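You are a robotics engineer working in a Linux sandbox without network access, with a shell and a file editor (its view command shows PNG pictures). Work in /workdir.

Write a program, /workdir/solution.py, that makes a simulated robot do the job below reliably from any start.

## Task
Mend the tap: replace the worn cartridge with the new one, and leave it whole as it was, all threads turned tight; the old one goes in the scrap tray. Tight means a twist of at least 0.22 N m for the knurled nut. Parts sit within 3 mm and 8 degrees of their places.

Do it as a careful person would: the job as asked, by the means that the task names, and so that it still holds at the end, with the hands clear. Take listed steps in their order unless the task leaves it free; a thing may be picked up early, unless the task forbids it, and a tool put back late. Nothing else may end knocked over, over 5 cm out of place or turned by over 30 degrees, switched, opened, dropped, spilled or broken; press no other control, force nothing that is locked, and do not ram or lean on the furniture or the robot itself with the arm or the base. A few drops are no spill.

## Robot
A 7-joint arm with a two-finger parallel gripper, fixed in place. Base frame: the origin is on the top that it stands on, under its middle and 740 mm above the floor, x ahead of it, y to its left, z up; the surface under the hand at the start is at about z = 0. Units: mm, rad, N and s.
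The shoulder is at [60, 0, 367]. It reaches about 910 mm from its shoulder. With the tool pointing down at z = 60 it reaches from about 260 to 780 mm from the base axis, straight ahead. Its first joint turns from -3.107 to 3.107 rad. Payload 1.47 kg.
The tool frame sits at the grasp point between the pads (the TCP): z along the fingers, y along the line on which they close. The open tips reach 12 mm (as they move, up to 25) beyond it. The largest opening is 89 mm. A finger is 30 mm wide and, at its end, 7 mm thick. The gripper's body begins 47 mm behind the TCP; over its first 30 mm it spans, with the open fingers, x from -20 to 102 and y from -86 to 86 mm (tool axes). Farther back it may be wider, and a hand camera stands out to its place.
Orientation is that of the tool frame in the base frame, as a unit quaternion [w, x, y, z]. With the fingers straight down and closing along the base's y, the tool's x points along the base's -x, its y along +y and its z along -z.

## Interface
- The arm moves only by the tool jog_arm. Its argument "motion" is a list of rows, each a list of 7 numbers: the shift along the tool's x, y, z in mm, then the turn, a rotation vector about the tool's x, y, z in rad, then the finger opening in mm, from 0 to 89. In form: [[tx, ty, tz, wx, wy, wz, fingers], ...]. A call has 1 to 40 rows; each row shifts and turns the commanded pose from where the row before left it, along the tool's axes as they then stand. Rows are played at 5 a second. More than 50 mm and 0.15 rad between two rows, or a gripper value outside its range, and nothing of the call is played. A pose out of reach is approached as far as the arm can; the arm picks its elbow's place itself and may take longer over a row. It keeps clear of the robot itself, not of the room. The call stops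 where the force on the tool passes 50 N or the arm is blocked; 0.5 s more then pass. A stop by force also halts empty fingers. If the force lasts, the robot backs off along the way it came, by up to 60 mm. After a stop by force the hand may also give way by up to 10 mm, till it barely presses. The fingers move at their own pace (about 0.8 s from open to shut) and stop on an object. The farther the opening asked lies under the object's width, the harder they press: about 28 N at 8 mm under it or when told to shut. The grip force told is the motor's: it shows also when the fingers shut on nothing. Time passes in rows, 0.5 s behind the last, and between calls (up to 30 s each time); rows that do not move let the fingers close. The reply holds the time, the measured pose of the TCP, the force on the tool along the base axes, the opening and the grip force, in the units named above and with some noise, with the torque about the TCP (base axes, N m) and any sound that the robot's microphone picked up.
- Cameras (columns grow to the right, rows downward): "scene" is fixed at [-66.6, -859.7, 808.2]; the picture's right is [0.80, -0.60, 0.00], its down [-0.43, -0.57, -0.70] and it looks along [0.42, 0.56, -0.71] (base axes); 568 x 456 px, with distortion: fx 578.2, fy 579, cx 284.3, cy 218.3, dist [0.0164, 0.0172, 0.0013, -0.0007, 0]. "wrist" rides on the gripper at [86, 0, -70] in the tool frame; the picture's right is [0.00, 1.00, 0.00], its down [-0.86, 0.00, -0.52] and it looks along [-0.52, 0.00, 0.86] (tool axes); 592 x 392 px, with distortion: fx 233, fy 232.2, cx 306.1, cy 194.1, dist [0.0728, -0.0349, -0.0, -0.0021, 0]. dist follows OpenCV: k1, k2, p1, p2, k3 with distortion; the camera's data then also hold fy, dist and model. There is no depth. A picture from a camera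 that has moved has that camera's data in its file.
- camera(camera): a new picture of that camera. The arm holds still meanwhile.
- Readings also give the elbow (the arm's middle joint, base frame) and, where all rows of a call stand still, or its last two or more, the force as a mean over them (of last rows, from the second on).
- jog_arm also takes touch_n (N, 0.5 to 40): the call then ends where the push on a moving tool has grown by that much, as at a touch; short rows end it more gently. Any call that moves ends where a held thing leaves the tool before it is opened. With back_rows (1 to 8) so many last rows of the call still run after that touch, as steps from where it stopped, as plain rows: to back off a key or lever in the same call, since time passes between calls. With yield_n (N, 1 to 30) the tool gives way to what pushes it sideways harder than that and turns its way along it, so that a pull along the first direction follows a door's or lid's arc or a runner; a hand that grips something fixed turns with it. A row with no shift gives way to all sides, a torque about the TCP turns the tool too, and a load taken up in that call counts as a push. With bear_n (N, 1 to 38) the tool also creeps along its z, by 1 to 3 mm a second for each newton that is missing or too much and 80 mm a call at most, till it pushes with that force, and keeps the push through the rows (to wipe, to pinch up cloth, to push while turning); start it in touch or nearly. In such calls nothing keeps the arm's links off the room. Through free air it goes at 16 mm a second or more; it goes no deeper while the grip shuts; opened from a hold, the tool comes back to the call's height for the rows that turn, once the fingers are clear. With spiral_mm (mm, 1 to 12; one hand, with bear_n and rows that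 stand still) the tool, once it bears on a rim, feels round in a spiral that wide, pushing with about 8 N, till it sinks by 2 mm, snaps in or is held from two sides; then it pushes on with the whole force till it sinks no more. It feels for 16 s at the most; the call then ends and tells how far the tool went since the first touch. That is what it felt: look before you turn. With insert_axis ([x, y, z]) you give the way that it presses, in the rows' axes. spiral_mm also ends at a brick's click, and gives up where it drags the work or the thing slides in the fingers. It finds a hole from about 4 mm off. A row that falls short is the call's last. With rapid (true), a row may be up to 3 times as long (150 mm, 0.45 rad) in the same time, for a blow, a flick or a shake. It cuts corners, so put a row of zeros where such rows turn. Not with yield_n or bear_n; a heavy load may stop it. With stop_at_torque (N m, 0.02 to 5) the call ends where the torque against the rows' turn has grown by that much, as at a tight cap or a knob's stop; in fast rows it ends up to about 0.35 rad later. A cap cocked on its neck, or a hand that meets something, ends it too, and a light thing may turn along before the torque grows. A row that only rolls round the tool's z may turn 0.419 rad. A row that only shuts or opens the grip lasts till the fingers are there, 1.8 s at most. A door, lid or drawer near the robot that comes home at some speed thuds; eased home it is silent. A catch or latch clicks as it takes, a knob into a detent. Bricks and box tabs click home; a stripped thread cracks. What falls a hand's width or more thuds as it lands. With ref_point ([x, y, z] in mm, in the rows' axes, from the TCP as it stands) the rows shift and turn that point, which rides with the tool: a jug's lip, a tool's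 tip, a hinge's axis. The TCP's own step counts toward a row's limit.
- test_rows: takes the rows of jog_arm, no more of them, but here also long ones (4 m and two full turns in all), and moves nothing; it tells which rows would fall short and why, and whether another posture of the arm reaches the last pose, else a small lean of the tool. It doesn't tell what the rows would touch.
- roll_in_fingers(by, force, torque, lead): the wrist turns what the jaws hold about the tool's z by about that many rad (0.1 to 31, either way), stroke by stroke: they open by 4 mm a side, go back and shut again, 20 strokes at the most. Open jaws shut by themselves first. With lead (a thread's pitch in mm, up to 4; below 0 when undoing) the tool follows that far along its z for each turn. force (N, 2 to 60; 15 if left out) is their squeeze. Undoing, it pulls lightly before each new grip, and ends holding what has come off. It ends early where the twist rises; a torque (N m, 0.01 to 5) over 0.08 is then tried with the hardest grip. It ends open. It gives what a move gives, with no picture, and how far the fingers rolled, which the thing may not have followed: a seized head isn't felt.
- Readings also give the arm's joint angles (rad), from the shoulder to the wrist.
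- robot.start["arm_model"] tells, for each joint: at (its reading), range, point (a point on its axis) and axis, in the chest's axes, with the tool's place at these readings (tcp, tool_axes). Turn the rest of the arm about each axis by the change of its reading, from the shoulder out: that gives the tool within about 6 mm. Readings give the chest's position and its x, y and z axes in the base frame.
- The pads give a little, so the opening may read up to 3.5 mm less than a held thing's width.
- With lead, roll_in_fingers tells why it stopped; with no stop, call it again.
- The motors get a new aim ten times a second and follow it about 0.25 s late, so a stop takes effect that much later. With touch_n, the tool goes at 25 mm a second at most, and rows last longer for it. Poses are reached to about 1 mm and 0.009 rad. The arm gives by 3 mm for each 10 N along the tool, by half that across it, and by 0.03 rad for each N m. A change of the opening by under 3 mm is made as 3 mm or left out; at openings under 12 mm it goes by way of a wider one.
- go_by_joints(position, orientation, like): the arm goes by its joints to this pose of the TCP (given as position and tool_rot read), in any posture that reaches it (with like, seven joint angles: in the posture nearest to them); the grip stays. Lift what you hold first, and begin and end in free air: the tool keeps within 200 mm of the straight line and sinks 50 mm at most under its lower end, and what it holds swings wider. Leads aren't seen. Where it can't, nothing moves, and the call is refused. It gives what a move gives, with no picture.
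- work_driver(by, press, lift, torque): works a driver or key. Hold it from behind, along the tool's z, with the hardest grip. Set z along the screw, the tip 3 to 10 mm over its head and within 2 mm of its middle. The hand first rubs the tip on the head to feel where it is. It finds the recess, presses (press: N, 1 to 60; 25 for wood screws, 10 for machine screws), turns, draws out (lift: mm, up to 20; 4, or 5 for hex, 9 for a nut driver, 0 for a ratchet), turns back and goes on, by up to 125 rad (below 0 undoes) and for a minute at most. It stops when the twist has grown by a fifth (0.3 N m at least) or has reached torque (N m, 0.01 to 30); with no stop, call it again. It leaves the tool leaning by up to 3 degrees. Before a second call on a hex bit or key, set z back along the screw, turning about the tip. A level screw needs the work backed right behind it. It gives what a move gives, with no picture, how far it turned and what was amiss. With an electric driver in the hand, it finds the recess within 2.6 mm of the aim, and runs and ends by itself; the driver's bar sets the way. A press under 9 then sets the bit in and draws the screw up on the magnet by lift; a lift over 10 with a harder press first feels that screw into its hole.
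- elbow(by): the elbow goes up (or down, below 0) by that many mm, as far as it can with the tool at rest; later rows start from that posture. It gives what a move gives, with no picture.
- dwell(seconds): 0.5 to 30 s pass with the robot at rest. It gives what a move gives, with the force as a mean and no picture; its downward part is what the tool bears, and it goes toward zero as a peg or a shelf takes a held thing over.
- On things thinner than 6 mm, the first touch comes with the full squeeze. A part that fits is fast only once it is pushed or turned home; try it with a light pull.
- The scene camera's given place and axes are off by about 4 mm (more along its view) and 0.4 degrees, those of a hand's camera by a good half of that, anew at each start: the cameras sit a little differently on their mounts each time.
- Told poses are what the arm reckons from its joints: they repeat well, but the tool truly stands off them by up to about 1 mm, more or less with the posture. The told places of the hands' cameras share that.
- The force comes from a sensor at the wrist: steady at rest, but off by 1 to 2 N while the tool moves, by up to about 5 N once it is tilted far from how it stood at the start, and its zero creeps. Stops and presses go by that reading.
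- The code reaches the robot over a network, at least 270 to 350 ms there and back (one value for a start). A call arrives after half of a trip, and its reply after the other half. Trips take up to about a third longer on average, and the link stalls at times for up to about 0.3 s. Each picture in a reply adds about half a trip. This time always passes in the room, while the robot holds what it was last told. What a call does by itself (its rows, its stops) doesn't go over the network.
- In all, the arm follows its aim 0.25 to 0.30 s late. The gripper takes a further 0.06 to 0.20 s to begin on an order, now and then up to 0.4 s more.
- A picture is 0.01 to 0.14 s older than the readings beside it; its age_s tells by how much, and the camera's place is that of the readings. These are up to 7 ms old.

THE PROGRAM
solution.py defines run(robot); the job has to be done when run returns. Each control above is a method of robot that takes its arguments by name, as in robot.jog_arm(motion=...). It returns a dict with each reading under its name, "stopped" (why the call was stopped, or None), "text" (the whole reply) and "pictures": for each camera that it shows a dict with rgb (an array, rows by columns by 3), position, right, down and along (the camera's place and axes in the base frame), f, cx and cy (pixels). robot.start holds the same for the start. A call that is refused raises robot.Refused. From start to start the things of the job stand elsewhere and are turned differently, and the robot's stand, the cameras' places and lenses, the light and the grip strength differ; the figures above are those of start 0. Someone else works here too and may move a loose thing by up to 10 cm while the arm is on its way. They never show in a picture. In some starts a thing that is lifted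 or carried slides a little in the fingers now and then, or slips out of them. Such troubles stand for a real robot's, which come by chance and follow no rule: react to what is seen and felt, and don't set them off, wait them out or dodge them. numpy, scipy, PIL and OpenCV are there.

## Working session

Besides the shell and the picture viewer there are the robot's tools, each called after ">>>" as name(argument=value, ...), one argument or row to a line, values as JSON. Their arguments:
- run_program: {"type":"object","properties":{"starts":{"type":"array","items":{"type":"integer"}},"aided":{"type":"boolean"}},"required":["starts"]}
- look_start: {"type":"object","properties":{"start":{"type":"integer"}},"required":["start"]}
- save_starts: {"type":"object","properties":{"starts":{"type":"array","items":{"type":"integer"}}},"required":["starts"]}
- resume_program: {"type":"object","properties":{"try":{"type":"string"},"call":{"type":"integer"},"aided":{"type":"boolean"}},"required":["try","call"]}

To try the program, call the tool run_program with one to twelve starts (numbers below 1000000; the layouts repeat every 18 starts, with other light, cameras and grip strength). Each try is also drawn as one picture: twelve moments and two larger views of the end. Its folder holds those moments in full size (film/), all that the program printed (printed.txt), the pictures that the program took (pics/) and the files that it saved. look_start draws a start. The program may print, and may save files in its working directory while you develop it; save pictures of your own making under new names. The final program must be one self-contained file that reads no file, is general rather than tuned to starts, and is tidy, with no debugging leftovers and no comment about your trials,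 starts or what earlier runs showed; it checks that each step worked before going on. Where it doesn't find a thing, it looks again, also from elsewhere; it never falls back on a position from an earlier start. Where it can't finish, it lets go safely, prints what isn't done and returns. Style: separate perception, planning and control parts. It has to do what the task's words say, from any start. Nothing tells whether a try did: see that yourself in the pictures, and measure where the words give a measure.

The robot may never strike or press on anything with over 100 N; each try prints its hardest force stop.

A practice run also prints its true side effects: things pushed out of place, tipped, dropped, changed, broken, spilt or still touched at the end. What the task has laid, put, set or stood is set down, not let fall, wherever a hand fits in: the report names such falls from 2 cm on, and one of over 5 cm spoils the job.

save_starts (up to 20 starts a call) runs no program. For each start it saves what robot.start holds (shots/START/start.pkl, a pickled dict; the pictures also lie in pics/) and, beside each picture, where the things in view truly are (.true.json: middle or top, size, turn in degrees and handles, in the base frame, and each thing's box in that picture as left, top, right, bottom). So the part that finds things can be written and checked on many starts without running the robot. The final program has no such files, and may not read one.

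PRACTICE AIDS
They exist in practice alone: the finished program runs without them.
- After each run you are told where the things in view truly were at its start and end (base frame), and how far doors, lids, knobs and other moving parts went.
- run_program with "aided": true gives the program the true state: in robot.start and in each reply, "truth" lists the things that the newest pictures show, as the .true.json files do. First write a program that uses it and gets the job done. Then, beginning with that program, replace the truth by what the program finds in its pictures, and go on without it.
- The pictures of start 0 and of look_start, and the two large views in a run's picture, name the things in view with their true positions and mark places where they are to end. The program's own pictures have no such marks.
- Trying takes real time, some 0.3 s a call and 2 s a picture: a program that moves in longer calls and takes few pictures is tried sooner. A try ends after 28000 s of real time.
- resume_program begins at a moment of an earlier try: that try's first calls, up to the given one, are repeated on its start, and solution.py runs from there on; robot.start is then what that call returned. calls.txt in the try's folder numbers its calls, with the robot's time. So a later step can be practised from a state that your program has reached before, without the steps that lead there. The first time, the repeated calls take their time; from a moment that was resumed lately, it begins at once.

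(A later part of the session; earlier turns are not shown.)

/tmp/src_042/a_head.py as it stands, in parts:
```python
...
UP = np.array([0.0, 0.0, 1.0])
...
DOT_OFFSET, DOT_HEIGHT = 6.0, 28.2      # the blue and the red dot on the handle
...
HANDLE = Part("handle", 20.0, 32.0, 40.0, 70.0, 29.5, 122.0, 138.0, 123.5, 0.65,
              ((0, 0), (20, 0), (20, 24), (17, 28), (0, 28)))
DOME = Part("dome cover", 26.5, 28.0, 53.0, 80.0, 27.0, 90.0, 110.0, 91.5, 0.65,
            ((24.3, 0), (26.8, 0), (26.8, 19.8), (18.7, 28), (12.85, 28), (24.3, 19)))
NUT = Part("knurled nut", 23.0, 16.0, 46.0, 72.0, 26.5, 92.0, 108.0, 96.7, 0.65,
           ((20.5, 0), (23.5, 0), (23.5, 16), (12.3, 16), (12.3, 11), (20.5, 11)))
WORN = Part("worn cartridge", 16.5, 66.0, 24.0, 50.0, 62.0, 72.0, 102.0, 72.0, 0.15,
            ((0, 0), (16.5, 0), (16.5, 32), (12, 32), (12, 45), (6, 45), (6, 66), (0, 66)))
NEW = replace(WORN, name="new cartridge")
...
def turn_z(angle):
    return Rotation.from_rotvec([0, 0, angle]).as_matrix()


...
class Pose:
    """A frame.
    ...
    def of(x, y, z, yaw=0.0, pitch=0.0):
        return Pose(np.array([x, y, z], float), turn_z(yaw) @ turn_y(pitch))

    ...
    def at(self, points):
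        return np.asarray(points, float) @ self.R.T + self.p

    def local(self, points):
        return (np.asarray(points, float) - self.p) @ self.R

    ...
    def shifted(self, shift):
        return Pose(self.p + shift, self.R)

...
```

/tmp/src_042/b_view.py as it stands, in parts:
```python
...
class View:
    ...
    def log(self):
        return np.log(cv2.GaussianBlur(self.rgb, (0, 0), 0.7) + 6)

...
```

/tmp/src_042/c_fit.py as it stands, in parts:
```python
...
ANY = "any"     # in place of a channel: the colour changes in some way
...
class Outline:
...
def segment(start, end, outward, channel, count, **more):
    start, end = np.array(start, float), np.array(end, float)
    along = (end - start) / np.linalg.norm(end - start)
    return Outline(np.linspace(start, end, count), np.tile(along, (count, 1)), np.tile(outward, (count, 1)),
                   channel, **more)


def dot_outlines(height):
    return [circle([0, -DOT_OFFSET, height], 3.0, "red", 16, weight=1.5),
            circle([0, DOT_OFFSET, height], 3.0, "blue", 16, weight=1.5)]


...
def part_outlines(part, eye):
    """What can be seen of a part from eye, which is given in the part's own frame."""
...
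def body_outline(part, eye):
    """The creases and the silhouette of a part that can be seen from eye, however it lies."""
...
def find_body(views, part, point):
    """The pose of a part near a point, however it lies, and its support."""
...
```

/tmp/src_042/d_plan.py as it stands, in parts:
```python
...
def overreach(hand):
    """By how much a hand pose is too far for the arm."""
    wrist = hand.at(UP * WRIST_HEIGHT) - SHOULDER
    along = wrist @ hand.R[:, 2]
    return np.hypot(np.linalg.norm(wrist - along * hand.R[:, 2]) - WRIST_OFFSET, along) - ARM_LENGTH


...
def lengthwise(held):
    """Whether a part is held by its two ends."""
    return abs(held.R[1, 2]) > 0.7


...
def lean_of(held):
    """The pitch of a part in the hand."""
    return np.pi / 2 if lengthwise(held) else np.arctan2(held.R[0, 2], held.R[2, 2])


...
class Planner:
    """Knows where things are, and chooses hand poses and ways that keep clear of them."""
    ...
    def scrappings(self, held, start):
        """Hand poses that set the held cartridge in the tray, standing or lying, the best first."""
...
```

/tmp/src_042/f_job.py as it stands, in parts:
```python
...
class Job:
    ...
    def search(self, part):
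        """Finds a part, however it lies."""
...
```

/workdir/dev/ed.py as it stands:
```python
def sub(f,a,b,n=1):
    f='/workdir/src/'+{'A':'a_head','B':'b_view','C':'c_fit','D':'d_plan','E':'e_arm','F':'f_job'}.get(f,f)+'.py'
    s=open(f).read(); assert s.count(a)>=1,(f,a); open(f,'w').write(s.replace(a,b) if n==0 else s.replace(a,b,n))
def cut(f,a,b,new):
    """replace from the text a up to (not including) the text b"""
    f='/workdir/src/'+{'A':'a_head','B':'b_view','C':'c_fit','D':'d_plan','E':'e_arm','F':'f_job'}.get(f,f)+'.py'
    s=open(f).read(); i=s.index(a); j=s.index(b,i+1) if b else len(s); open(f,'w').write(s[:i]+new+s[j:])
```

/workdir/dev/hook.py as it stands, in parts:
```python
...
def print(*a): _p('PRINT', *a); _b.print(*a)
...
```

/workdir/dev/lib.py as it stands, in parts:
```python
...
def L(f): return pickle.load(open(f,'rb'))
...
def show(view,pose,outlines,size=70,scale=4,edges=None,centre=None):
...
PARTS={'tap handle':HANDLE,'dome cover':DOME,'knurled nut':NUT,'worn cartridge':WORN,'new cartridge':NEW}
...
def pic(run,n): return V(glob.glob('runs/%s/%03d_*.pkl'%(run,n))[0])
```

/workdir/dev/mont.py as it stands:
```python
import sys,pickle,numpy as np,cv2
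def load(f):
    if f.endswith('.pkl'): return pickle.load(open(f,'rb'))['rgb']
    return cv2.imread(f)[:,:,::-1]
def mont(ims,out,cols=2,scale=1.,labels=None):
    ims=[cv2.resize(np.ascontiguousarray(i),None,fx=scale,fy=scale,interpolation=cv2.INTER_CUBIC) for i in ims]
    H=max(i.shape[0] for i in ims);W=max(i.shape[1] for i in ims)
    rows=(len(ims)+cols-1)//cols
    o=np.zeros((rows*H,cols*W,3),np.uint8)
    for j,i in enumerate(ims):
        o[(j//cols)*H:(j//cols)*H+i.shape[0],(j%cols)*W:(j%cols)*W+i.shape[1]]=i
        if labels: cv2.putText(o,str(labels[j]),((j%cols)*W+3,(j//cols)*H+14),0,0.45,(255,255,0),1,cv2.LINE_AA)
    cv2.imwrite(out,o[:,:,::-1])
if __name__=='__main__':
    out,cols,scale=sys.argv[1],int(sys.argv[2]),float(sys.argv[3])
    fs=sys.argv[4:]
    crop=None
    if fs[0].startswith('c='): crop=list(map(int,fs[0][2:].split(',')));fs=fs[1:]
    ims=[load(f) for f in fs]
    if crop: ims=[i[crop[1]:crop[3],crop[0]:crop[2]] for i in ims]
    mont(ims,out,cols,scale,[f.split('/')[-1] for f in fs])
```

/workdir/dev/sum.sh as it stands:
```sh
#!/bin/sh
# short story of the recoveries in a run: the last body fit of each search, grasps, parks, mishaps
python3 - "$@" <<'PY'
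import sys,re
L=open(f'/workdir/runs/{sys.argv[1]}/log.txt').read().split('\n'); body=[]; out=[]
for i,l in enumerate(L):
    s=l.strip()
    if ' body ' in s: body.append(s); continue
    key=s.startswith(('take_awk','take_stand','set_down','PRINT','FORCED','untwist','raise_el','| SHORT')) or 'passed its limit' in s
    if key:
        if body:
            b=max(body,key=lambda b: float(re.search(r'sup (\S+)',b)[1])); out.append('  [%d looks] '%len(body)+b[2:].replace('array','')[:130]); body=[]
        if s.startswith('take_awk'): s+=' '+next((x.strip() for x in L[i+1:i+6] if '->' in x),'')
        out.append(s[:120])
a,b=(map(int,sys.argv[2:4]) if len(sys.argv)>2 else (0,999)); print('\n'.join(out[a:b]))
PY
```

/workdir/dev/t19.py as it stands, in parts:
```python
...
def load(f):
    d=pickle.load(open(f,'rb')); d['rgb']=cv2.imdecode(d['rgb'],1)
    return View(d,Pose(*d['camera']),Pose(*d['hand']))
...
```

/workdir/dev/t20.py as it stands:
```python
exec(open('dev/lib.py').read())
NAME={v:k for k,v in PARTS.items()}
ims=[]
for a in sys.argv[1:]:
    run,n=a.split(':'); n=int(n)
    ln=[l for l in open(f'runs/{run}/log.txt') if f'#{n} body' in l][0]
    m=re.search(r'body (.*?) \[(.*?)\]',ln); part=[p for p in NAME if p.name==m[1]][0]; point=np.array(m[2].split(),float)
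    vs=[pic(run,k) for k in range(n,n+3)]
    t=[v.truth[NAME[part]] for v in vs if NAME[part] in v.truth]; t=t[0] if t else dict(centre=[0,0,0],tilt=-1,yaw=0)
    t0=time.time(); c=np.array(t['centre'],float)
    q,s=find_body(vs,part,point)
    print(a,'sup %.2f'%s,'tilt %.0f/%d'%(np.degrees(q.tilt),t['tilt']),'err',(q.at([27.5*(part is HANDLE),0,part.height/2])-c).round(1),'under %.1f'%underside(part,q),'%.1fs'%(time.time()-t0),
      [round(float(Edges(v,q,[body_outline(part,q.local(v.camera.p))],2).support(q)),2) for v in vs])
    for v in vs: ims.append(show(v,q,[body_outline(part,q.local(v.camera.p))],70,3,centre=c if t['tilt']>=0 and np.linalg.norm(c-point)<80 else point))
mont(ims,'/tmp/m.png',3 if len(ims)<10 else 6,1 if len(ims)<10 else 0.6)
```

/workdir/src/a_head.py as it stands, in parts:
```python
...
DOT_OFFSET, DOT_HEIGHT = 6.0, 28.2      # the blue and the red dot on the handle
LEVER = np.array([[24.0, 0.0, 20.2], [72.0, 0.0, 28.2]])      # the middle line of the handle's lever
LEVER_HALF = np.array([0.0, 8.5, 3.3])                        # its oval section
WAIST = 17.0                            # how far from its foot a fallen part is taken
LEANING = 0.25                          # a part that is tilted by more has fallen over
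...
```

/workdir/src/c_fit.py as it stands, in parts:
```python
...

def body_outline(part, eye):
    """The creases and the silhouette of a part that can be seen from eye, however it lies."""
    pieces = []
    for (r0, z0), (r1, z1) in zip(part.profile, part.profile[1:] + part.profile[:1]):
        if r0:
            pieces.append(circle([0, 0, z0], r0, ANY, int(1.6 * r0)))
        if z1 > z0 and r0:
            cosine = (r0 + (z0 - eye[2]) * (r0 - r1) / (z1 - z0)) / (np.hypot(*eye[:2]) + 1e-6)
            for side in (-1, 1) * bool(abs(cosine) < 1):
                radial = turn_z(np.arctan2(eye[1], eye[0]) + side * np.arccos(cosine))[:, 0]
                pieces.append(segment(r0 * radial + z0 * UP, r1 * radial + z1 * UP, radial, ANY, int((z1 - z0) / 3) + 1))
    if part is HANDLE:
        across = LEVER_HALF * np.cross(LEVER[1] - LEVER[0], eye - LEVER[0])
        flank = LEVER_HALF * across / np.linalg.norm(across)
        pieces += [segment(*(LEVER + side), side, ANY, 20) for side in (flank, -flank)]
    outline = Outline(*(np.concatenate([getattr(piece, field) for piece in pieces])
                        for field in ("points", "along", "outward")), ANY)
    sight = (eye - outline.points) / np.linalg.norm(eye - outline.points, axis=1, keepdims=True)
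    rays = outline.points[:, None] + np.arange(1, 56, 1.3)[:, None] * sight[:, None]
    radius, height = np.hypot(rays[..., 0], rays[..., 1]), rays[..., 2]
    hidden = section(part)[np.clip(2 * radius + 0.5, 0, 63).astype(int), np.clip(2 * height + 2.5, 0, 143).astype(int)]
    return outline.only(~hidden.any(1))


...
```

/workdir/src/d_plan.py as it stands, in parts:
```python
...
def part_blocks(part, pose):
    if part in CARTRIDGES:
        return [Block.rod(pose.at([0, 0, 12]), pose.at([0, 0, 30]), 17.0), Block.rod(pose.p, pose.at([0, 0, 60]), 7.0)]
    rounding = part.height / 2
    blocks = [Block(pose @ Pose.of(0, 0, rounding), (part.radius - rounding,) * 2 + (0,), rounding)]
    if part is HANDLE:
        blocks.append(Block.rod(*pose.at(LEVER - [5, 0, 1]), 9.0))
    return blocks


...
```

```bash
cd /workdir; cat dev/lg.sh; grep -n "PRINT\|RAISED" runs/043_start231/log.txt | head -20; n=$(grep -n "^scrap t" runs/043_start231/log.txt | head -1 | cut -d: -f1); sed -n "$n,+55p" runs/043_start231/log.txt | cut -c1-170
```

```text
#!/bin/sh
# lg.sh run from to
sed -n "/$2/,/$3/p" /workdir/runs/$1/log.txt | cut -c1-170 | grep -v "is_on_tap\|-> False\|-> True\|travel t\|RAISED\|| way\|choose t\|check_hold t\|note_grip t\|inspect t\|spot t"
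104:      RAISED Dropped the worn cartridge slipped out of the fingers
105:    RAISED Dropped the worn cartridge slipped out of the fingers
106:PRINT Mishap: the worn cartridge slipped out of the fingers.
125:      RAISED Trouble the arm reaches no fitting pose
126:    RAISED Trouble the arm reaches no fitting pose
127:PRINT Mishap: the arm reaches no fitting pose.
161:      RAISED Trouble the arm reaches no fitting pose
162:    RAISED Trouble the arm reaches no fitting pose
163:PRINT Mishap: the arm reaches no fitting pose.
191:      RAISED Trouble the arm reaches no fitting pose
192:    RAISED Trouble the arm reaches no fitting pose
193:PRINT Mishap: the arm reaches no fitting pose.
221:      RAISED Trouble the arm reaches no fitting pose
222:    RAISED Trouble the arm reaches no fitting pose
223:PRINT Mishap: the arm reaches no fitting pose.
224:PRINT Gave up scrapping the worn cartridge: the arm reaches no fitting pose.
423:PRINT Not done: scrapping the worn cartridge.sed: -e expression #1, char 1: unknown command: ','
```

```bash
cd /workdir; n=$(grep -n "not seen on the tap" runs/043_start228/log.txt | head -1 | cut -d: -f1); sed -n "$((n-22)),+50p" runs/043_start228/log.txt | cut -c1-170; echo; n=$(grep -n "found no way" runs/043_start232/log.txt | head -1 | cut -d: -f1); sed -n "$((n-12)),+32p" runs/043_start232/log.txt | cut -c1-170; dev/sum.sh 043_start229
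```

```text
      travel t=1241 [ 200.4 -225.2  184.2] y-90 p-0 r0.6
        | way 125,-137,42 110,-135,42 95,-131,42 80,-127,42 66,-121,42 51,-115,42 37,-109,48 23,-101,54 9,-93,78 -3,-84,90 -16,-74,120 -29,-63,120 -41,-52,120 -53,-40,120
      check_hold t=1248
        | #105 slide handle sup 0.72 moved [-0.1 -0.  -0.1] tilt 0.6 err [0.2 0.1 0.9] -1deg tilt 0
      check_hold t=1251
        | #106 slide handle sup 0.81 moved [-0.3  0.  -0.2] tilt 0.4 err [0.8 0.2 0.4] -0deg tilt 0
      sink t=1259 handle
        | stop: stopped in row 14: TOUCH [ 200.3 -225.1  164.5] [-0.2  0.7  0. ] 39.6
        check_hold t=1263
          | #107 slide handle sup 0.85 moved [-0.1 -0.1 -0.1] tilt 0.3 err [ 0.8 -0.5  0.3] -0deg tilt 0
        wiggle t=1263 0.06
        | stop: stopped in row 14: TOUCH [ 200.1 -224.6  152.5] [-0.1  0.7  1.3] 39.6
        check_hold t=1269
          | #108 slide handle sup 0.82 moved [-0. -0.  0.] tilt 0.3 err [ 0.5 -0.6  0.3] -1deg tilt 0
        -> [ 199.7 -224.7  123.3] y93 p-0 r-2.6
      swivel t=1269  np.float64(-0.0590262174171538
        -> np.float64(-0.0580167798209840
    | stop: stopped in row 10: TOUCH [ 201.  -225.4  176.8] [0.  0.4 1.4] 13.6
    press t=1281 24
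      | heard: snap
    height_on_tap t=1289 handle
      | #109 fit handle sup 0.29 moved [0.  0.  0.5] tilt 0.0 err [-0.1  0.7  0.5] 0deg tilt 0
      RAISED Trouble the handle is not seen on the tap
    RAISED Trouble the handle is not seen on the tap
PRINT Mishap: the handle is not seen on the tap.
  recover t=1289 
  press_on t=1294 handle
    put_on t=1294 handle
      reach_round t=1294 handle 
        travel t=1296 [ 200.2 -225.4  208. ] y-90 p-0 r0.6
    | stop: stopped in row 10: TOUCH [ 200.1 -225.3  175.9] [0.  0.6 1.5] 14.0
    press t=1314 24
    | stop: stopped in row 11: TOUCH [ 200.  -225.1  175.6] [0.2 0.6 1.3] 13.6
    press t=1325 30
    | stop: stopped in row 11: TOUCH [ 199.7 -225.4  175.7] [0.1 0.3 1.4] 13.6
    press t=1335 36
    height_on_tap t=1343 handle
      | #110 fit handle sup 0.56 moved [0.  0.  0.2] tilt 0.0 err [-0.1  0.7  0.2] 2deg tilt 0
      -> np.float64(0.2065071199440638)
  let_go t=1343
PRINT The tap is mended.

    put_on t=355 new cartridge
      take_loose t=355 new cartridge
        see_lug t=355
          travel t=355 [ 250.1 -146.5  190. ] y-38 p-0 r0.0
            ROLL 0.803 [-170.0, -139.0, 495.2]
          spot t=368 new cartridge   130
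            | #24 find new cartridge (130, 0.0) sup 0.78 [ 209.8 -113.9    0. ] err [-0.1 -0.6  0. ] -100deg tilt 0
            -> True
          | #24 lug 0.06 err [-0.1 -0.6  0. ] -122deg tilt 0
          travel t=368 [288.7 -72.8 190. ] y-152 p-0 r2.3
            raise_elbow t=368
            untwist t=374 [ 353.6 -225.1  420. ] y-37 p-0 r0.0
              RAISED Refused it found no way there; nothing moved
            RAISED Refused it found no way there; nothing moved
          RAISED Refused it found no way there; nothing moved
        RAISED Refused it found no way there; nothing moved
      RAISED Refused it found no way there; nothing moved
    RAISED Refused it found no way there; nothing moved
PRINT Mishap: it found no way there; nothing moved.
  recover t=374 
  fit_cartridge t=378
    put_on t=378 new cartridge
      take_loose t=378 new cartridge
        see_lug t=378
          travel t=378 [ 251.1 -145.2  190. ] y-37 p-0 r0.0
            raise_elbow t=378
            ROLL 0.661 [-148.0, -88.9, 560.0]
          spot t=385 new cartridge   130
            | #25 find new cartridge (130, 0.0) sup 0.87 [ 210.3 -113.6   -0. ] err [ 0.1 -0.  -0. ] -100deg tilt 0
            -> True
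          | #25 lug 0.04 err [ 0.1 -0.  -0. ] 130deg tilt 0
          travel t=385 [288.9 -72.2 190. ] y-152 p-0 r2.3
            raise_elbow t=385
PRINT Mishap: the handle slipped out of the fingers.
  [2 looks] #12 body handle [413.2  49.5   0. ] sup 0.66 tilt 147 TRUE (149, ([-16. ,  16.5, -13.6]))
set_down t=158 [306.6 146.6  27.5] y45 p-0 r-0.2
set_down t=328 [406.2 226.8  27.3] y145 p-1 r-2.0
set_down t=380 [538.6 184.3  66.2] y18 p0 r0.1
  [1 looks] #26 body worn cartridge [530.7 184.7   0. ] sup 0.60 tilt 0 TRUE (0, ([ 1.1, -1.8,  0.3]))
take_standing t=429 new cartridge
take_standing t=490 knurled nut
PRINT Mishap: the knurled nut slipped out of the fingers.
  [1 looks] #42 body knurled nut [348.8  -0.4   0. ] sup 0.66 tilt 1 TRUE (0, ([ 0.5, -0.2,  0. ]))
take_standing t=546 knurled nut
take_standing t=717 dome cover
take_awkward t=784 handle -> [426.3  60.1  36.6] y-47 p-0 r1.0
set_down t=820 [456.1 295.8  29.8] y46 p-57 r-0.2
  [1 looks] #63 body handle [411. 286.   0.] sup 0.32 tilt 97 TRUE (90, ([26.4, -3.8,  1.9]))
raise_elbow t=861
  [3 looks] #66 body handle [315. 390.   0.] sup 0.21 tilt 67 TRUE (90, ([-130.2,  101.7,   25.3]))
raise_elbow t=943
  [1 looks] #77 body handle [375. 338.   0.] sup 0.29 tilt 86 TRUE (90, ([-39.9,   0.1,  17.4]))
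raise_elbow t=979
  [2 looks] #83 body handle [455. 294.   0.] sup 0.57 tilt 91 TRUE (90, ([27.2, -1.3,  3.6]))
take_awkward t=1026 handle -> [442.1 304.8  37.9] y90 p-0 r-0.9
set_down t=1067 [450.1 327.7  19.6] y49 p-60 r-0.2
  [1 looks] #88 body handle [447.3 341.6  -0. ] sup 0.60 tilt 1 TRUE (0, ([ 11.4, -25.3,   0.3]))
take_standing t=1108 handle
PRINT The tap is mended.
```

```bash
cd /workdir; sed -n "92,162p" runs/043_start231/log.txt | cut -c1-190; ls runs/043_start231 | head -50
```

```text
    take_from_tap t=270 worn cartridge 
      reach_round t=270 worn cartridge 
        travel t=272 [325.2 499.8 189. ] y60 p-0 r0.0
      note_grip t=288 worn cartridge [325.1 499.8  72. ] y180 p-0 r-2.1
        | #17 fit worn cartridge sup 0.24 moved [ 0.1  0.2 -0. ] tilt 0.0 err [ 0.3  0.1 -0. ] -0deg tilt 0
        | #17 fit worn cartridge sup 0.33 moved [1.6 2.4 1.2] tilt 2.3 err [ 2.9 -0.2  1.2] -0deg tilt 0
        held [  0.6   0.2 -61.9] y120 p0 r1.0 gap 23.5
    choose t=296 
      -> [220.1 718.2  67.8] y60 p-12 r0.3
    travel t=296 [220.1 718.2 109.8] y60 p-12 r0.3
      | way 27,0,115 54,0,115 81,0,97 81,-8,72 81,-17,47 81,-33,47 82,-50,47 83,-67,47 84,-83,47 85,-100,47 87,-117,47 89,-134,47 92,-151,47 95,-168,47 98,-184,47 104,-189,47 111,-190,47 103
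      | stop: stopped in row 6: the held thing left the tool [242.9 527.5 109.4] [-0.2  0.3  0.2] 16.0
      RAISED Dropped the worn cartridge slipped out of the fingers
    RAISED Dropped the worn cartridge slipped out of the fingers
PRINT Mishap: the worn cartridge slipped out of the fingers.
  recover t=303 
    fallen_onto_tap t=308 worn cartridge [242.9 527.5 109.4] y60 p-0 r0.2
    search t=308 worn cartridge
      travel t=309 [242.9 527.5 200. ] y71 p-0 r0.0
      | #18 find worn cartridge (200, 0.0) sup 0.27 [364.3 429.4  -0. ] err [-136.4 -195.4   17. ] -152deg tilt 90
      | #18 strays [[235.0, 616.0]] TRUE [223.0, 623.0, 16.0]
      inspect t=311 worn cartridge 
        travel t=311 [242.9 602.8 110. ] y-58 p-0 r2.3
        travel t=318 [239.  629.9 110. ] y74 p-0 r0.0
        travel t=324 [221.4 608.9 110. ] y-154 p-0 r-2.3
        | #19 body worn cartridge [234.9 615.5   0. ] sup 0.59 tilt 90 TRUE (90, array([-0.7, -1.3,  0.2]))
  scrap t=331
    take_loose t=331 worn cartridge
      take_awkward t=331 worn cartridge
        choose t=331 
          -> [236.5 614.3  34.3] y152 p-0 r-1.4
        travel t=336 [236.5 614.3 150. ] y152 p-0 r-1.4
    choose t=354 
      RAISED Trouble the arm reaches no fitting pose
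    RAISED Trouble the arm reaches no fitting pose
PRINT Mishap: the arm reaches no fitting pose.
  recover t=354 
    lift_clear t=354
    park t=359
      choose t=359 
        -> [125.7 599.5  35. ] y152 p-0 r-1.2
      travel t=359 [125.7 599.5  77. ] y152 p-0 r-1.2
        | way 73,-106,123 73,-106,90 73,-106,58 90,-105,58 106,-104,58 122,-102,58 138,-100,58 154,-97,58 169,-94,58 185,-91,58 185,-91,58
      spot t=366 handle   120
        | #22 find handle (120, 0.0) sup 0.19 [246.3 574.4  -0. ] err [-29.1 -93.5  -0. ] 41deg tilt 0
        | #22 find handle (120, 4.0) sup 0.19 [240.2 577.7   4. ] err [-22.1 -93.6   3.9] 28deg tilt 0
        | #22 find handle (120, 21.4) sup 0.10 [125.5 398.7  21.4] err [ -3.1 118.1  21.7] 97deg tilt 0
        -> False
      spot t=366 knurled nut   120
        | #22 find knurled nut (120, 0.0) sup 0.84 [ 64.4 499.8  -0. ] err [ 0.4  0.4 -0. ] 23deg tilt 0
        -> True
      set_down t=366 [125.7 599.5  35. ] y152 p-0 r-1.2
        | stop: stopped in row 17: TOUCH [126.3 599.8  34.5] [-0.3  0.1  0.4] 32.3
        | stop: stopped in row 4: TOUCH [126.3 600.3  34.5] [-0.4  0.   0.3] 32.3
        check_hold t=375
        -> True
  scrap t=378
    take_loose t=378 worn cartridge
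      take_awkward t=378 worn cartridge
        choose t=378 
          -> [125.8 600.5  34. ] y152 p-0 r-1.2
        travel t=380 [125.8 600.5 150. ] y152 p-0 r-1.2
    choose t=396 
      -> [188.1 720.   40.6] y90 p-7 r-0.2
    travel t=396 [188.1 720.   82.6] y90 p-7 r-0.2
      | way 184,-92,60 179,-104,60 174,-115,60 169,-127,60 164,-140,60 159,-152,60 153,-164,60 148,-177,60 145,-179,60 141,-178,60 139,-194,59 137,-205,62 137,-205,62
    see_tray t=402
      -> [223.2 758.8   0. ] y88 p-0 r-0.2
    choose t=402 
      RAISED Trouble the arm reaches no fitting pose
    RAISED Trouble the arm reaches no fitting pose
001_survey.pkl
002_survey.pkl
003_survey.pkl
004_survey.pkl
005_survey.pkl
006_survey.pkl
007_note_grip.pkl
008_park.pkl
009_check_hold.pkl
010_note_grip.pkl
011_park.pkl
012_check_hold.pkl
013_unscrew.pkl
014_note_grip.pkl
015_park.pkl
016_check_hold.pkl
017_note_grip.pkl
018_sightings.pkl
019_inspect.pkl
020_inspect.pkl
021_inspect.pkl
022_park.pkl
023_see_tray.pkl
024_park.pkl
025_park.pkl
026_park.pkl
027_see_lug.pkl
028_take_standing.pkl
029_take_standing.pkl
030_take_standing.pkl
031_note_grip.pkl
032_check_hold.pkl
033_check_hold.pkl
034_check_hold.pkl
035_take_standing.pkl
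036_take_standing.pkl
037_take_standing.pkl
038_note_grip.pkl
039_check_hold.pkl
040_check_hold.pkl
041_check_hold.pkl
042_height_on_tap.pkl
043_take_standing.pkl
044_take_standing.pkl
045_take_standing.pkl
046_note_grip.pkl
047_check_hold.pkl
048_check_hold.pkl
049_check_hold.pkl
050_height_on_tap.pkl
```

View /workdir/runs/043_start231/film.png

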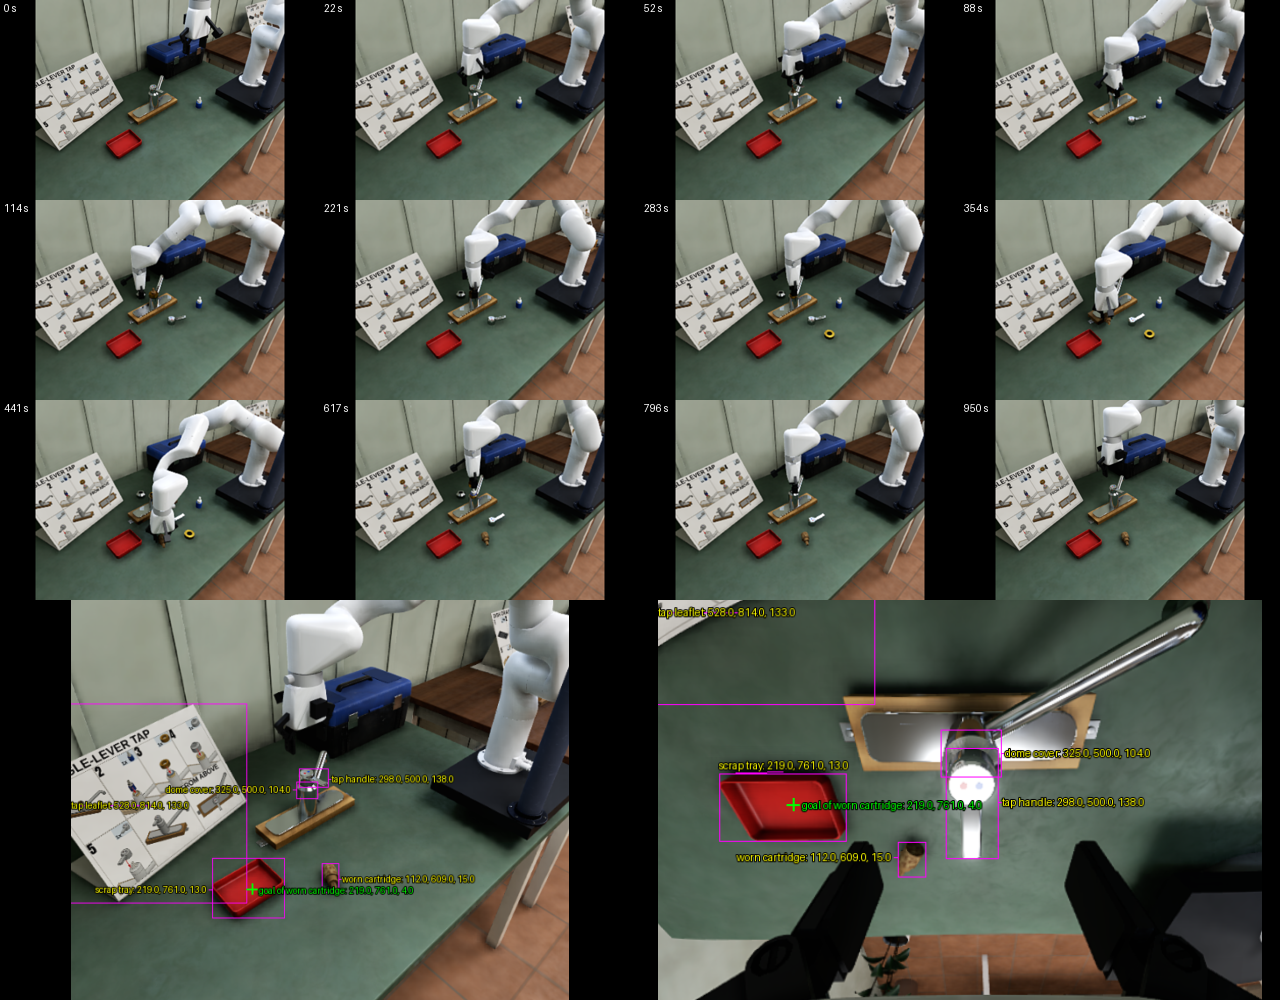

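```bash
cd /workdir; cat > dev/t21.py <<'E'
exec(open('dev/lib.py').read())
v=pic('043_start231',23); d=v.d
P=Planner(); P.tap=Pose(*d['tap']); P.tray=Pose.of(223.2,758.8,0,np.radians(88)); P.space.empty[:]=True
P.places={p:Pose(*d['places'][p.name]) for p in (HANDLE,DOME,NUT,NEW) if p.name in d['places']}
held=Pose(*d['held']); print(held.p,lean_of(held),lengthwise(held))
t=time.time(); hs=P.scrappings(held,v.hand); print(len(hs),time.time()-t)
for h in hs[:14]: print(h.p,round(np.degrees(h.yaw)),round(h.pitch,2),round(overreach(h)),round(overreach(h.shifted(UP*42))), P.tray.local((h@held).at(UP*33)))
E
python3 dev/t21.py
```

```text
[-16.67  -0.22 -18.24] 1.5809922544026334 False
0 0.2552213668823242
```

```bash
cd /workdir; cat > dev/t22.py <<'E'
exec(open('dev/lib.py').read())
ims=[]
for n in (109,110):
    v=pic('043_start228',n); q=Pose(*v.d['tap']).shifted(UP*122)
    ims.append(show(v,q,part_outlines(HANDLE,q.local(v.camera.p)),90,3))
mont(ims,'/tmp/m.png',2,1)
E
python3 dev/t22.py
```

```text
(no output)
```

View /tmp/m.png

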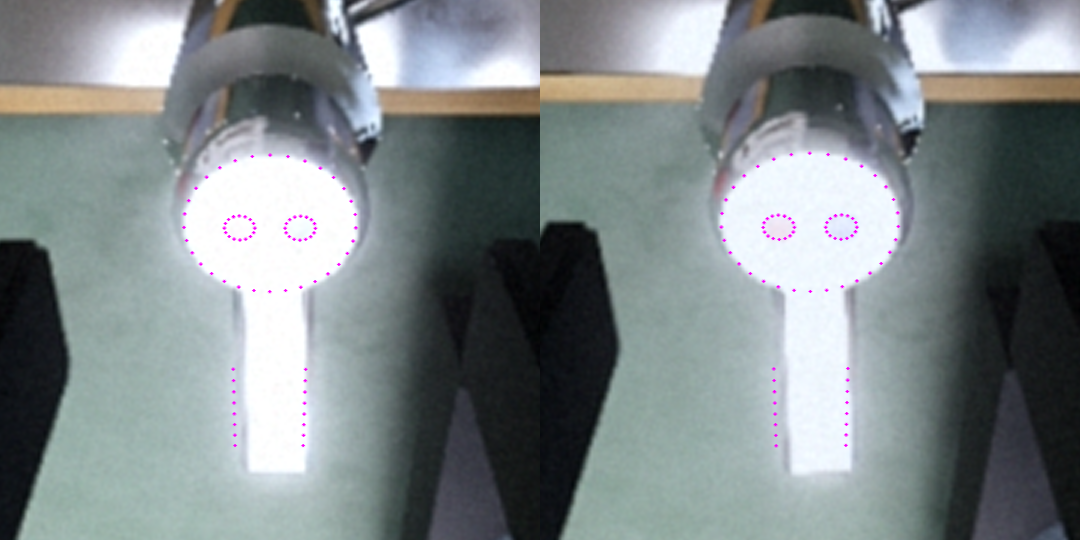

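```bash
cd /workdir; python3 dev/t20.py 043_start229:63 043_start229:83 042_start8:23 042_start8:57 042_start8:224 042_start3:54
```

```text
043_start229:63 sup 0.43 tilt 96/90 err [-0.6 -5.8  0.5] under -0.4 7.2s [0.6, 0.39, 0.46]
043_start229:83 sup 0.56 tilt 91/90 err [ 0.2 -1.1 -1.8] under -2.7 7.8s [0.52, 0.53, 0.68]
042_start8:23 sup 0.34 tilt 148/90 err [-1.9  2.7  3.6] under -2.3 7.4s [0.36, 0.38, 0.28]
042_start8:57 sup 0.42 tilt 85/90 err [-0.3  0.6  3.2] under -2.3 7.7s [0.34, 0.46, 0.45]
042_start8:224 sup 0.46 tilt 90/90 err [0.1 0.5 3. ] under -0.2 7.5s [0.47, 0.42, 0.48]
042_start3:54 sup 0.45 tilt 90/90 err [0.1 2.  2.2] under -0.9 7.6s [0.38, 0.38, 0.58]
```

View /tmp/m.png

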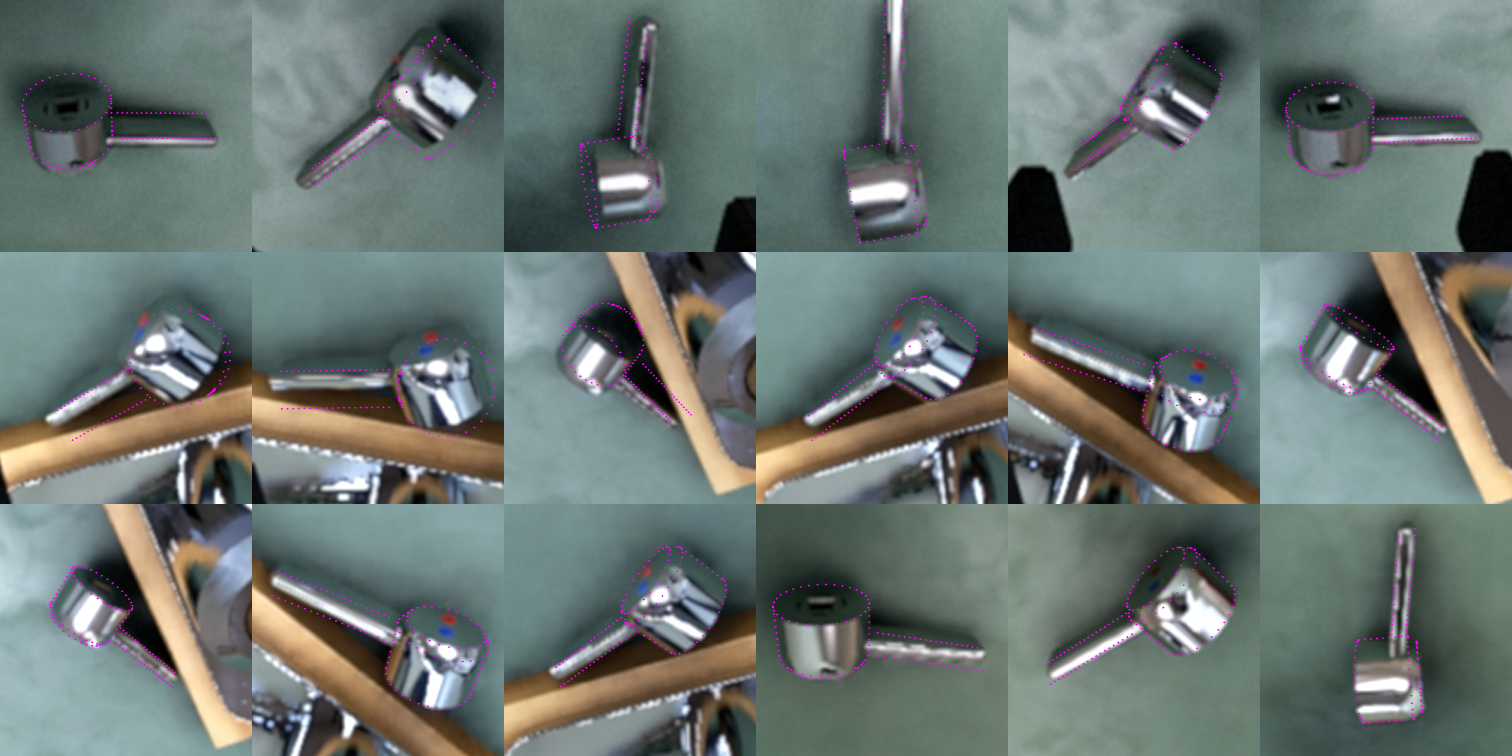

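```bash
cd /workdir; nproc; free -g | head -2; cat > dev/t23.py <<'E'
# re-fits all logged inspections of a part; prints support against whether the fit is right
import os; os.environ['OMP_NUM_THREADS']='1'; os.environ['OPENBLAS_NUM_THREADS']='1'
exec(open('dev/lib.py').read()); cv2.setNumThreads(1)
from multiprocessing import Pool
NAME={v:k for k,v in PARTS.items()}
part={'H':HANDLE,'D':DOME,'W':WORN,'N':NUT,'C':NEW}[sys.argv[1]]
if not os.path.exists('/tmp/cases_%s.json'%sys.argv[1]):
    cases=[]
    for f in sorted(glob.glob('runs/*/log.txt')):
        run=f.split('/')[1]
        if int(run[:3])<28: continue
        for l in open(f):
            m=re.search(r'#(\d+) body %s \[(.*?)\] sup (\S+) .*TRUE (.*)'%part.name,l)
            if m and glob.glob('runs/%s/%03d_*.pkl'%(run,int(m[1]))):
                n=int(m[1]); point=np.array(m[2].split(),float)
                t=[x for k in range(n,n+3) for x in (L(glob.glob('runs/%s/%03d_*.pkl'%(run,k))[0]).get('truth') or []) if x['name']==NAME[part]]
                near=bool(t) and np.hypot(*(np.array(t[0]['centre'])-point)[:2])<60
                cases.append((run,n,point.tolist(),t[0] if t else None,bool(near),float(m[3])))
    pos=[c for c in cases if c[4]]; neg=sorted([c for c in cases if not c[4]],key=lambda c:-c[5])
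    rng=np.random.default_rng(0)
    up=[c for c in pos if c[3]['tilt']<10]; fallen=[c for c in pos if c[3]['tilt']>=10]
    pick=lambda a,n:[a[i] for i in rng.permutation(len(a))[:n]]
    json.dump(pick(up,12)+pick(fallen,60)+neg[:30],open('/tmp/cases_%s.json'%sys.argv[1],'w')); print(len(up),len(fallen),len(neg))
cases=json.load(open('/tmp/cases_%s.json'%sys.argv[1]))
def one(c):
    run,n,point,t,near,_=c; vs=[pic(run,k) for k in range(n,n+3)]
    q,s=find_body(vs,part,np.array(point))
    e=np.linalg.norm(q.at([27.5*(part is HANDLE),0,part.height/2])-t['centre']) if t else 999
    ok=e<8 and abs(np.degrees(q.tilt)-t['tilt'])<14
    return run,n,bool(ok),float(s),round(np.degrees(q.tilt)),t and t['tilt'],round(e,1),near,q.p.tolist(),q.R.tolist()
t0=time.time()
with Pool(int(os.environ.get('J',4))) as p: R=p.map(one,cases,1)
json.dump(R,open('/tmp/res_%s.json'%sys.argv[2],'w'))
f=lambda rs:' '.join('%d'%(100*r[3]) for r in sorted(rs,key=lambda r:r[3]))
print('upright ok',f([r for r in R if r[2] and r[5]<10]))
print('side ok   ',f([r for r in R if r[2] and 70<r[5]<110]))
print('other ok  ',f([r for r in R if r[2] and not(r[5]<10 or 70<r[5]<110)]))
print('near wrong',f([r for r in R if not r[2] and r[7]]))
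print('far wrong ',f([r for r in R if not r[2] and not r[7]]))
print([ '%s:%d %d/%d e%d s%.2f'%(r[0],r[1],r[4],r[5],r[6],r[3]) for r in R if not r[2] and r[7]]); print('%.0f s'%(time.time()-t0))
E
J=$(nproc) timeout 570 python3 dev/t23.py H old
```

```text
2
               total        used        free      shared  buff/cache   available
Mem:               3           0           3           0           0           3
17 64 282
upright ok 55 56 57 58 58 61 63 63 63 64 64
side ok    40 40 41 43 44 44 44 45 48 48 51 51 52 53 53 54 56 56 56 57 58 59 62 62
other ok   44 56 58 59 59 60 60 61 61 62 62 63 64 64 64 66 69 69 69 70 70
near wrong 18 21 21 24 25 26 29 31 32 33 33 33 33 34 44 56
far wrong  25 26 28 29 31 31 34 35 36 36 36 37 37 37 37 38 39 39 39 40 40 40 40 40 41 42 42 42 44 45
['042_start3:22 2/0 e16 s0.27', '032_start101:239 95/90 e25 s0.25', '042_start8:23 148/90 e4 s0.34', '034_start214:55 104/177 e16 s0.33', '043_start229:77 93/90 e11 s0.21', '041_start6:84 149/177 e5 s0.56', '042_start3:65 29/90 e8 s0.34', '042_start3:68 95/90 e27 s0.18', '042_start8:150 113/90 e32 s0.32', '042_start8:352 90/177 e5 s0.21', '041_start6:22 165/177 e17 s0.45', '041_start6:80 28/177 e17 s0.31', '042_start8:235 94/90 e55 s0.34', '032_start101:517 88/90 e23 s0.26', '032_start101:556 107/90 e47 s0.30', '042_start8:252 112/90 e10 s0.34']
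396 s
```

```bash
cd /workdir; cat > dev/t24.py <<'E'
exec(open('dev/lib.py').read())
R=json.load(open('/tmp/res_old.json'))
inv=[r for r in R if r[2] and r[5]>170][:2]+[r for r in R if r[2] and 85<r[5]<95 and r[3]>0.55][:1]
ims=[]
for r in inv:
    q=Pose(np.array(r[8]),np.array(r[9]))
    for k in range(3):
        v=pic(r[0],r[1]+k)
        sq=[segment(turn_z(a)@[4.7,-4.7,0],turn_z(a)@[4.7,4.7,0],turn_z(a)@[1,0,0],ANY,3) for a in np.arange(4)*np.pi/2]
        ims.append(show(v,q,sq+[body_outline(HANDLE,q.local(v.camera.p))],62,4,centre=q.at([22,0,14])))
mont(ims,'/tmp/m.png',3,1)
E
python3 dev/t24.py
```

```text
(no output)
```

View /tmp/m.png

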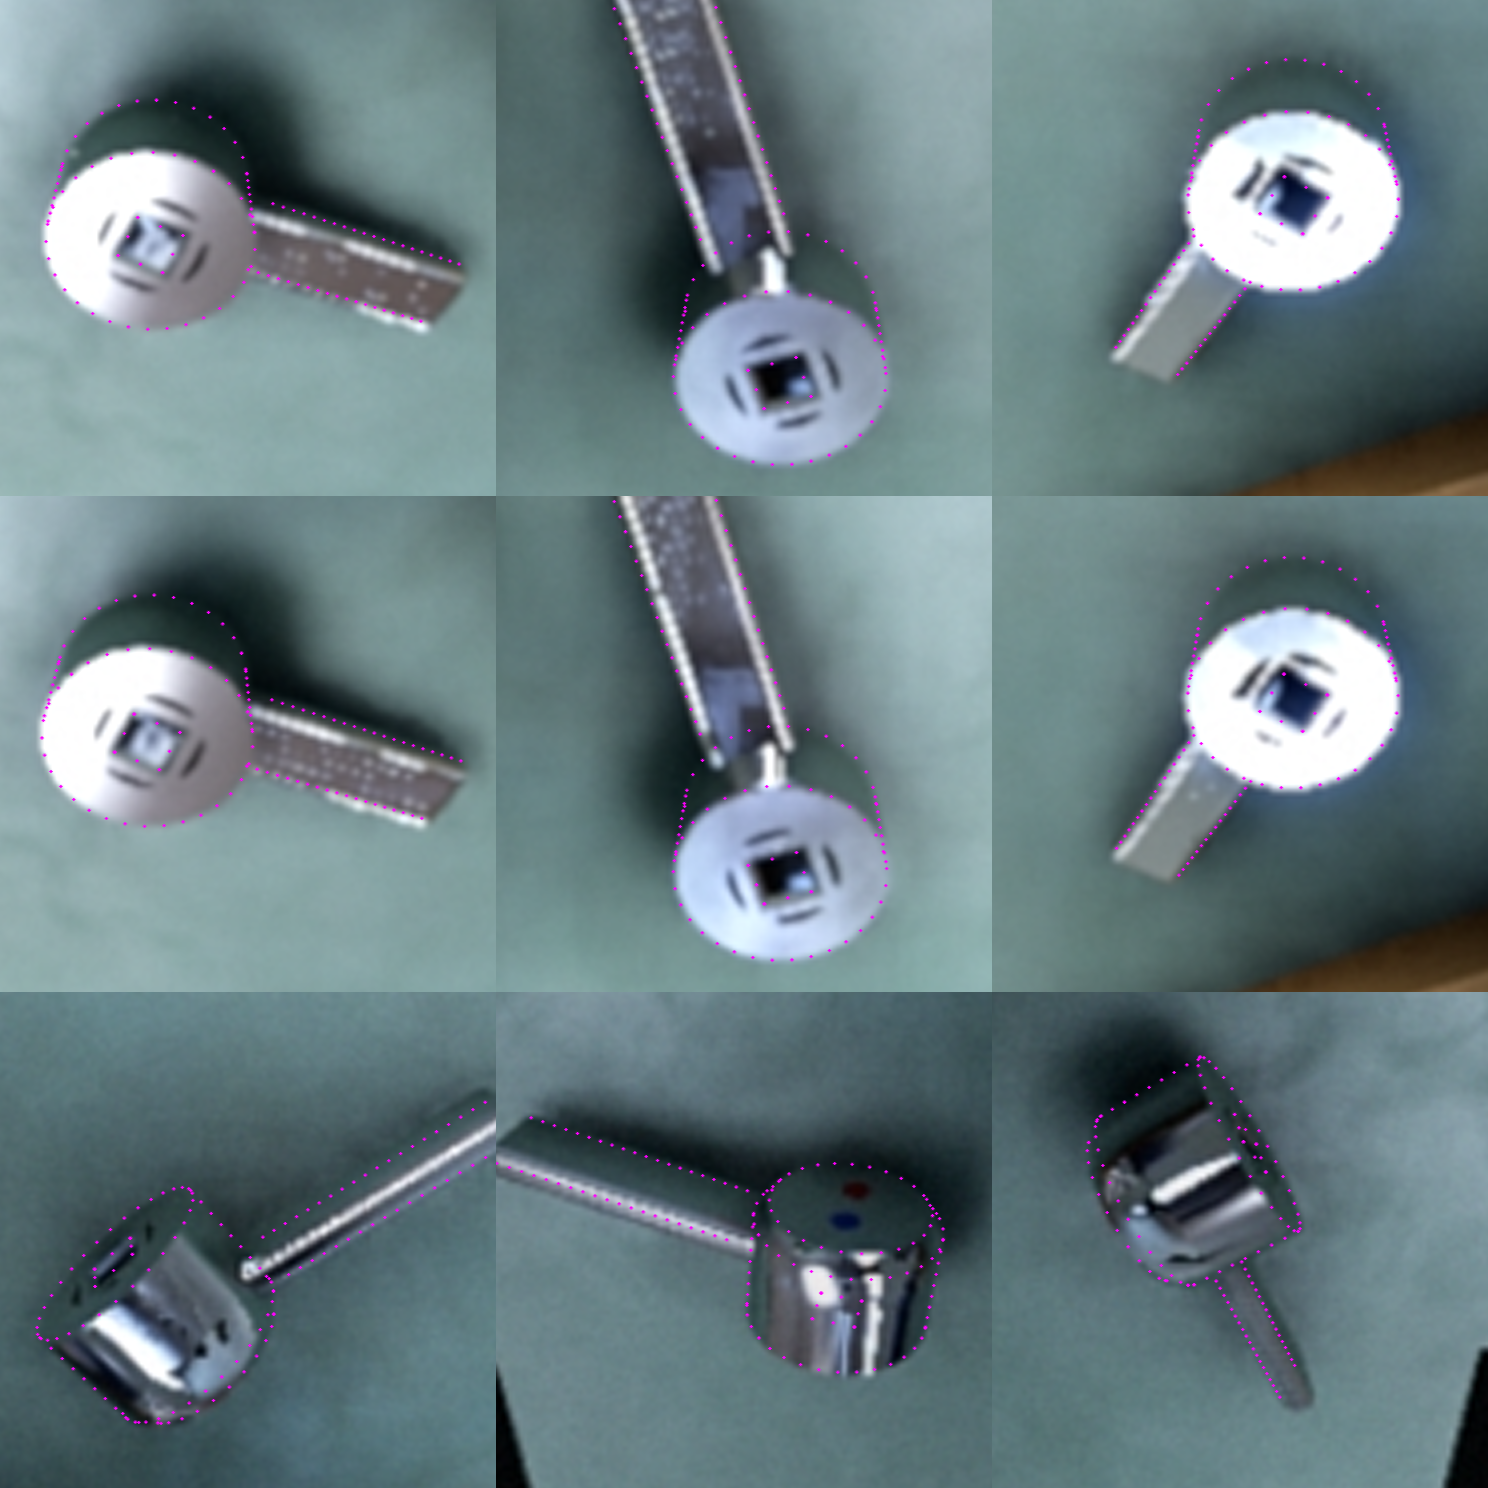

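```bash
cd /workdir; cat > /tmp/e1.py <<'E'
exec(open('/workdir/dev/ed.py').read())
sub('A','''LEVER = np.array([[24.0, 0.0, 20.2], [72.0, 0.0, 28.2]])      # the middle line of the handle's lever
LEVER_HALF = np.array([0.0, 8.5, 3.3])                        # its oval section
''','''SOCKET_HALF = 5.0                       # the square hole in its foot
LEVER = np.array([[24.0, 0.0, 20.2], [74.0, 0.0, 28.5]])      # the middle line of its lever
LEVER_HALF = np.array([0.0, 8.0, 3.0])
''')
cut('C','''    if part is HANDLE:
        across = LEVER_HALF''','''    outline = Outline(*(np.concatenate''','''    if part is HANDLE:
        pieces += handle_details(eye)
''')
sub('C','''def body_outline(part, eye):''','''def handle_details(eye):
    """The three edges of the lever that face eye, and the dots or the socket."""
    faces = np.sign(np.cross(LEVER[1] - LEVER[0], eye - LEVER[0])[[0, 2, 1]] * [0, 1, -1])
    pieces = [segment(*(LEVER + side), side, ANY, 16) for side in faces * LEVER_HALF * [[0, 1, 1], [0, 1, -1], [0, -1, 1]]]
    if eye[2] > DOT_HEIGHT + 0.25 * np.hypot(*eye[:2]):
        pieces += dot_outlines(DOT_HEIGHT)
    if eye[2] < -0.25 * np.hypot(*eye[:2]):
        corners = np.array([[1, 1, 0], [-1, 1, 0], [-1, -1, 0], [1, -1, 0], [1, 1, 0]]) * SOCKET_HALF
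        pieces += [segment(start, end, start + end, ANY, 5) for start, end in zip(corners, corners[1:])]
    return pieces


def body_outline(part, eye):''')
E
python3 /tmp/e1.py; python3 - <<'E'
exec(open('/workdir/dev/lib.py').read())
for eye in ([50,100,100],[50,-100,100],[50,100,-100]):
    print(eye,[ (p.points[0]-LEVER[0]) for p in handle_details(np.array(eye,float))[:3]])
E
J=2 timeout 570 python3 dev/t23.py H new
```

```text
[50, 100, 100] [array([0., 8., 3.]), array([ 0.,  8., -3.]), array([ 0., -8.,  3.])]
[50, -100, 100] [array([ 0., -8.,  3.]), array([ 0., -8., -3.]), array([0., 8., 3.])]
[50, 100, -100] [array([ 0.,  8., -3.]), array([0., 8., 3.]), array([ 0., -8., -3.])]
upright ok 54 55 56 57 58 58 59 60 60 64 68
side ok    29 30 34 44 44 47 48 48 49 50 52 53 54 55 56 56 57 58 59 60 60 61 62 62
other ok   20 52 52 53 54 55 56 58 59 59 59 60 60 60 60 60 60 61 61 62 65
near wrong 15 21 22 23 25 27 29 33 33 35 36 37 38 40 53 55
far wrong  18 24 25 29 31 32 32 32 33 33 34 34 34 35 36 36 37 38 38 38 38 39 39 39 40 40 40 41 41 45
['042_start3:22 136/0 e22 s0.23', '032_start101:239 94/90 e27 s0.23', '042_start8:23 94/90 e8 s0.35', '034_start214:55 91/177 e11 s0.33', '043_start229:77 93/90 e12 s0.26', '041_start6:84 149/177 e5 s0.56', '042_start8:125 93/90 e8 s0.38', '042_start8:323 162/177 e4 s0.41', '042_start3:68 93/90 e25 s0.15', '042_start8:150 92/90 e12 s0.30', '041_start6:22 13/177 e52 s0.38', '041_start6:80 149/177 e11 s0.53', '042_start8:235 92/90 e30 s0.34', '032_start101:517 111/90 e23 s0.22', '032_start101:556 94/90 e8 s0.28', '042_start8:252 113/90 e9 s0.36']
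416 s
```

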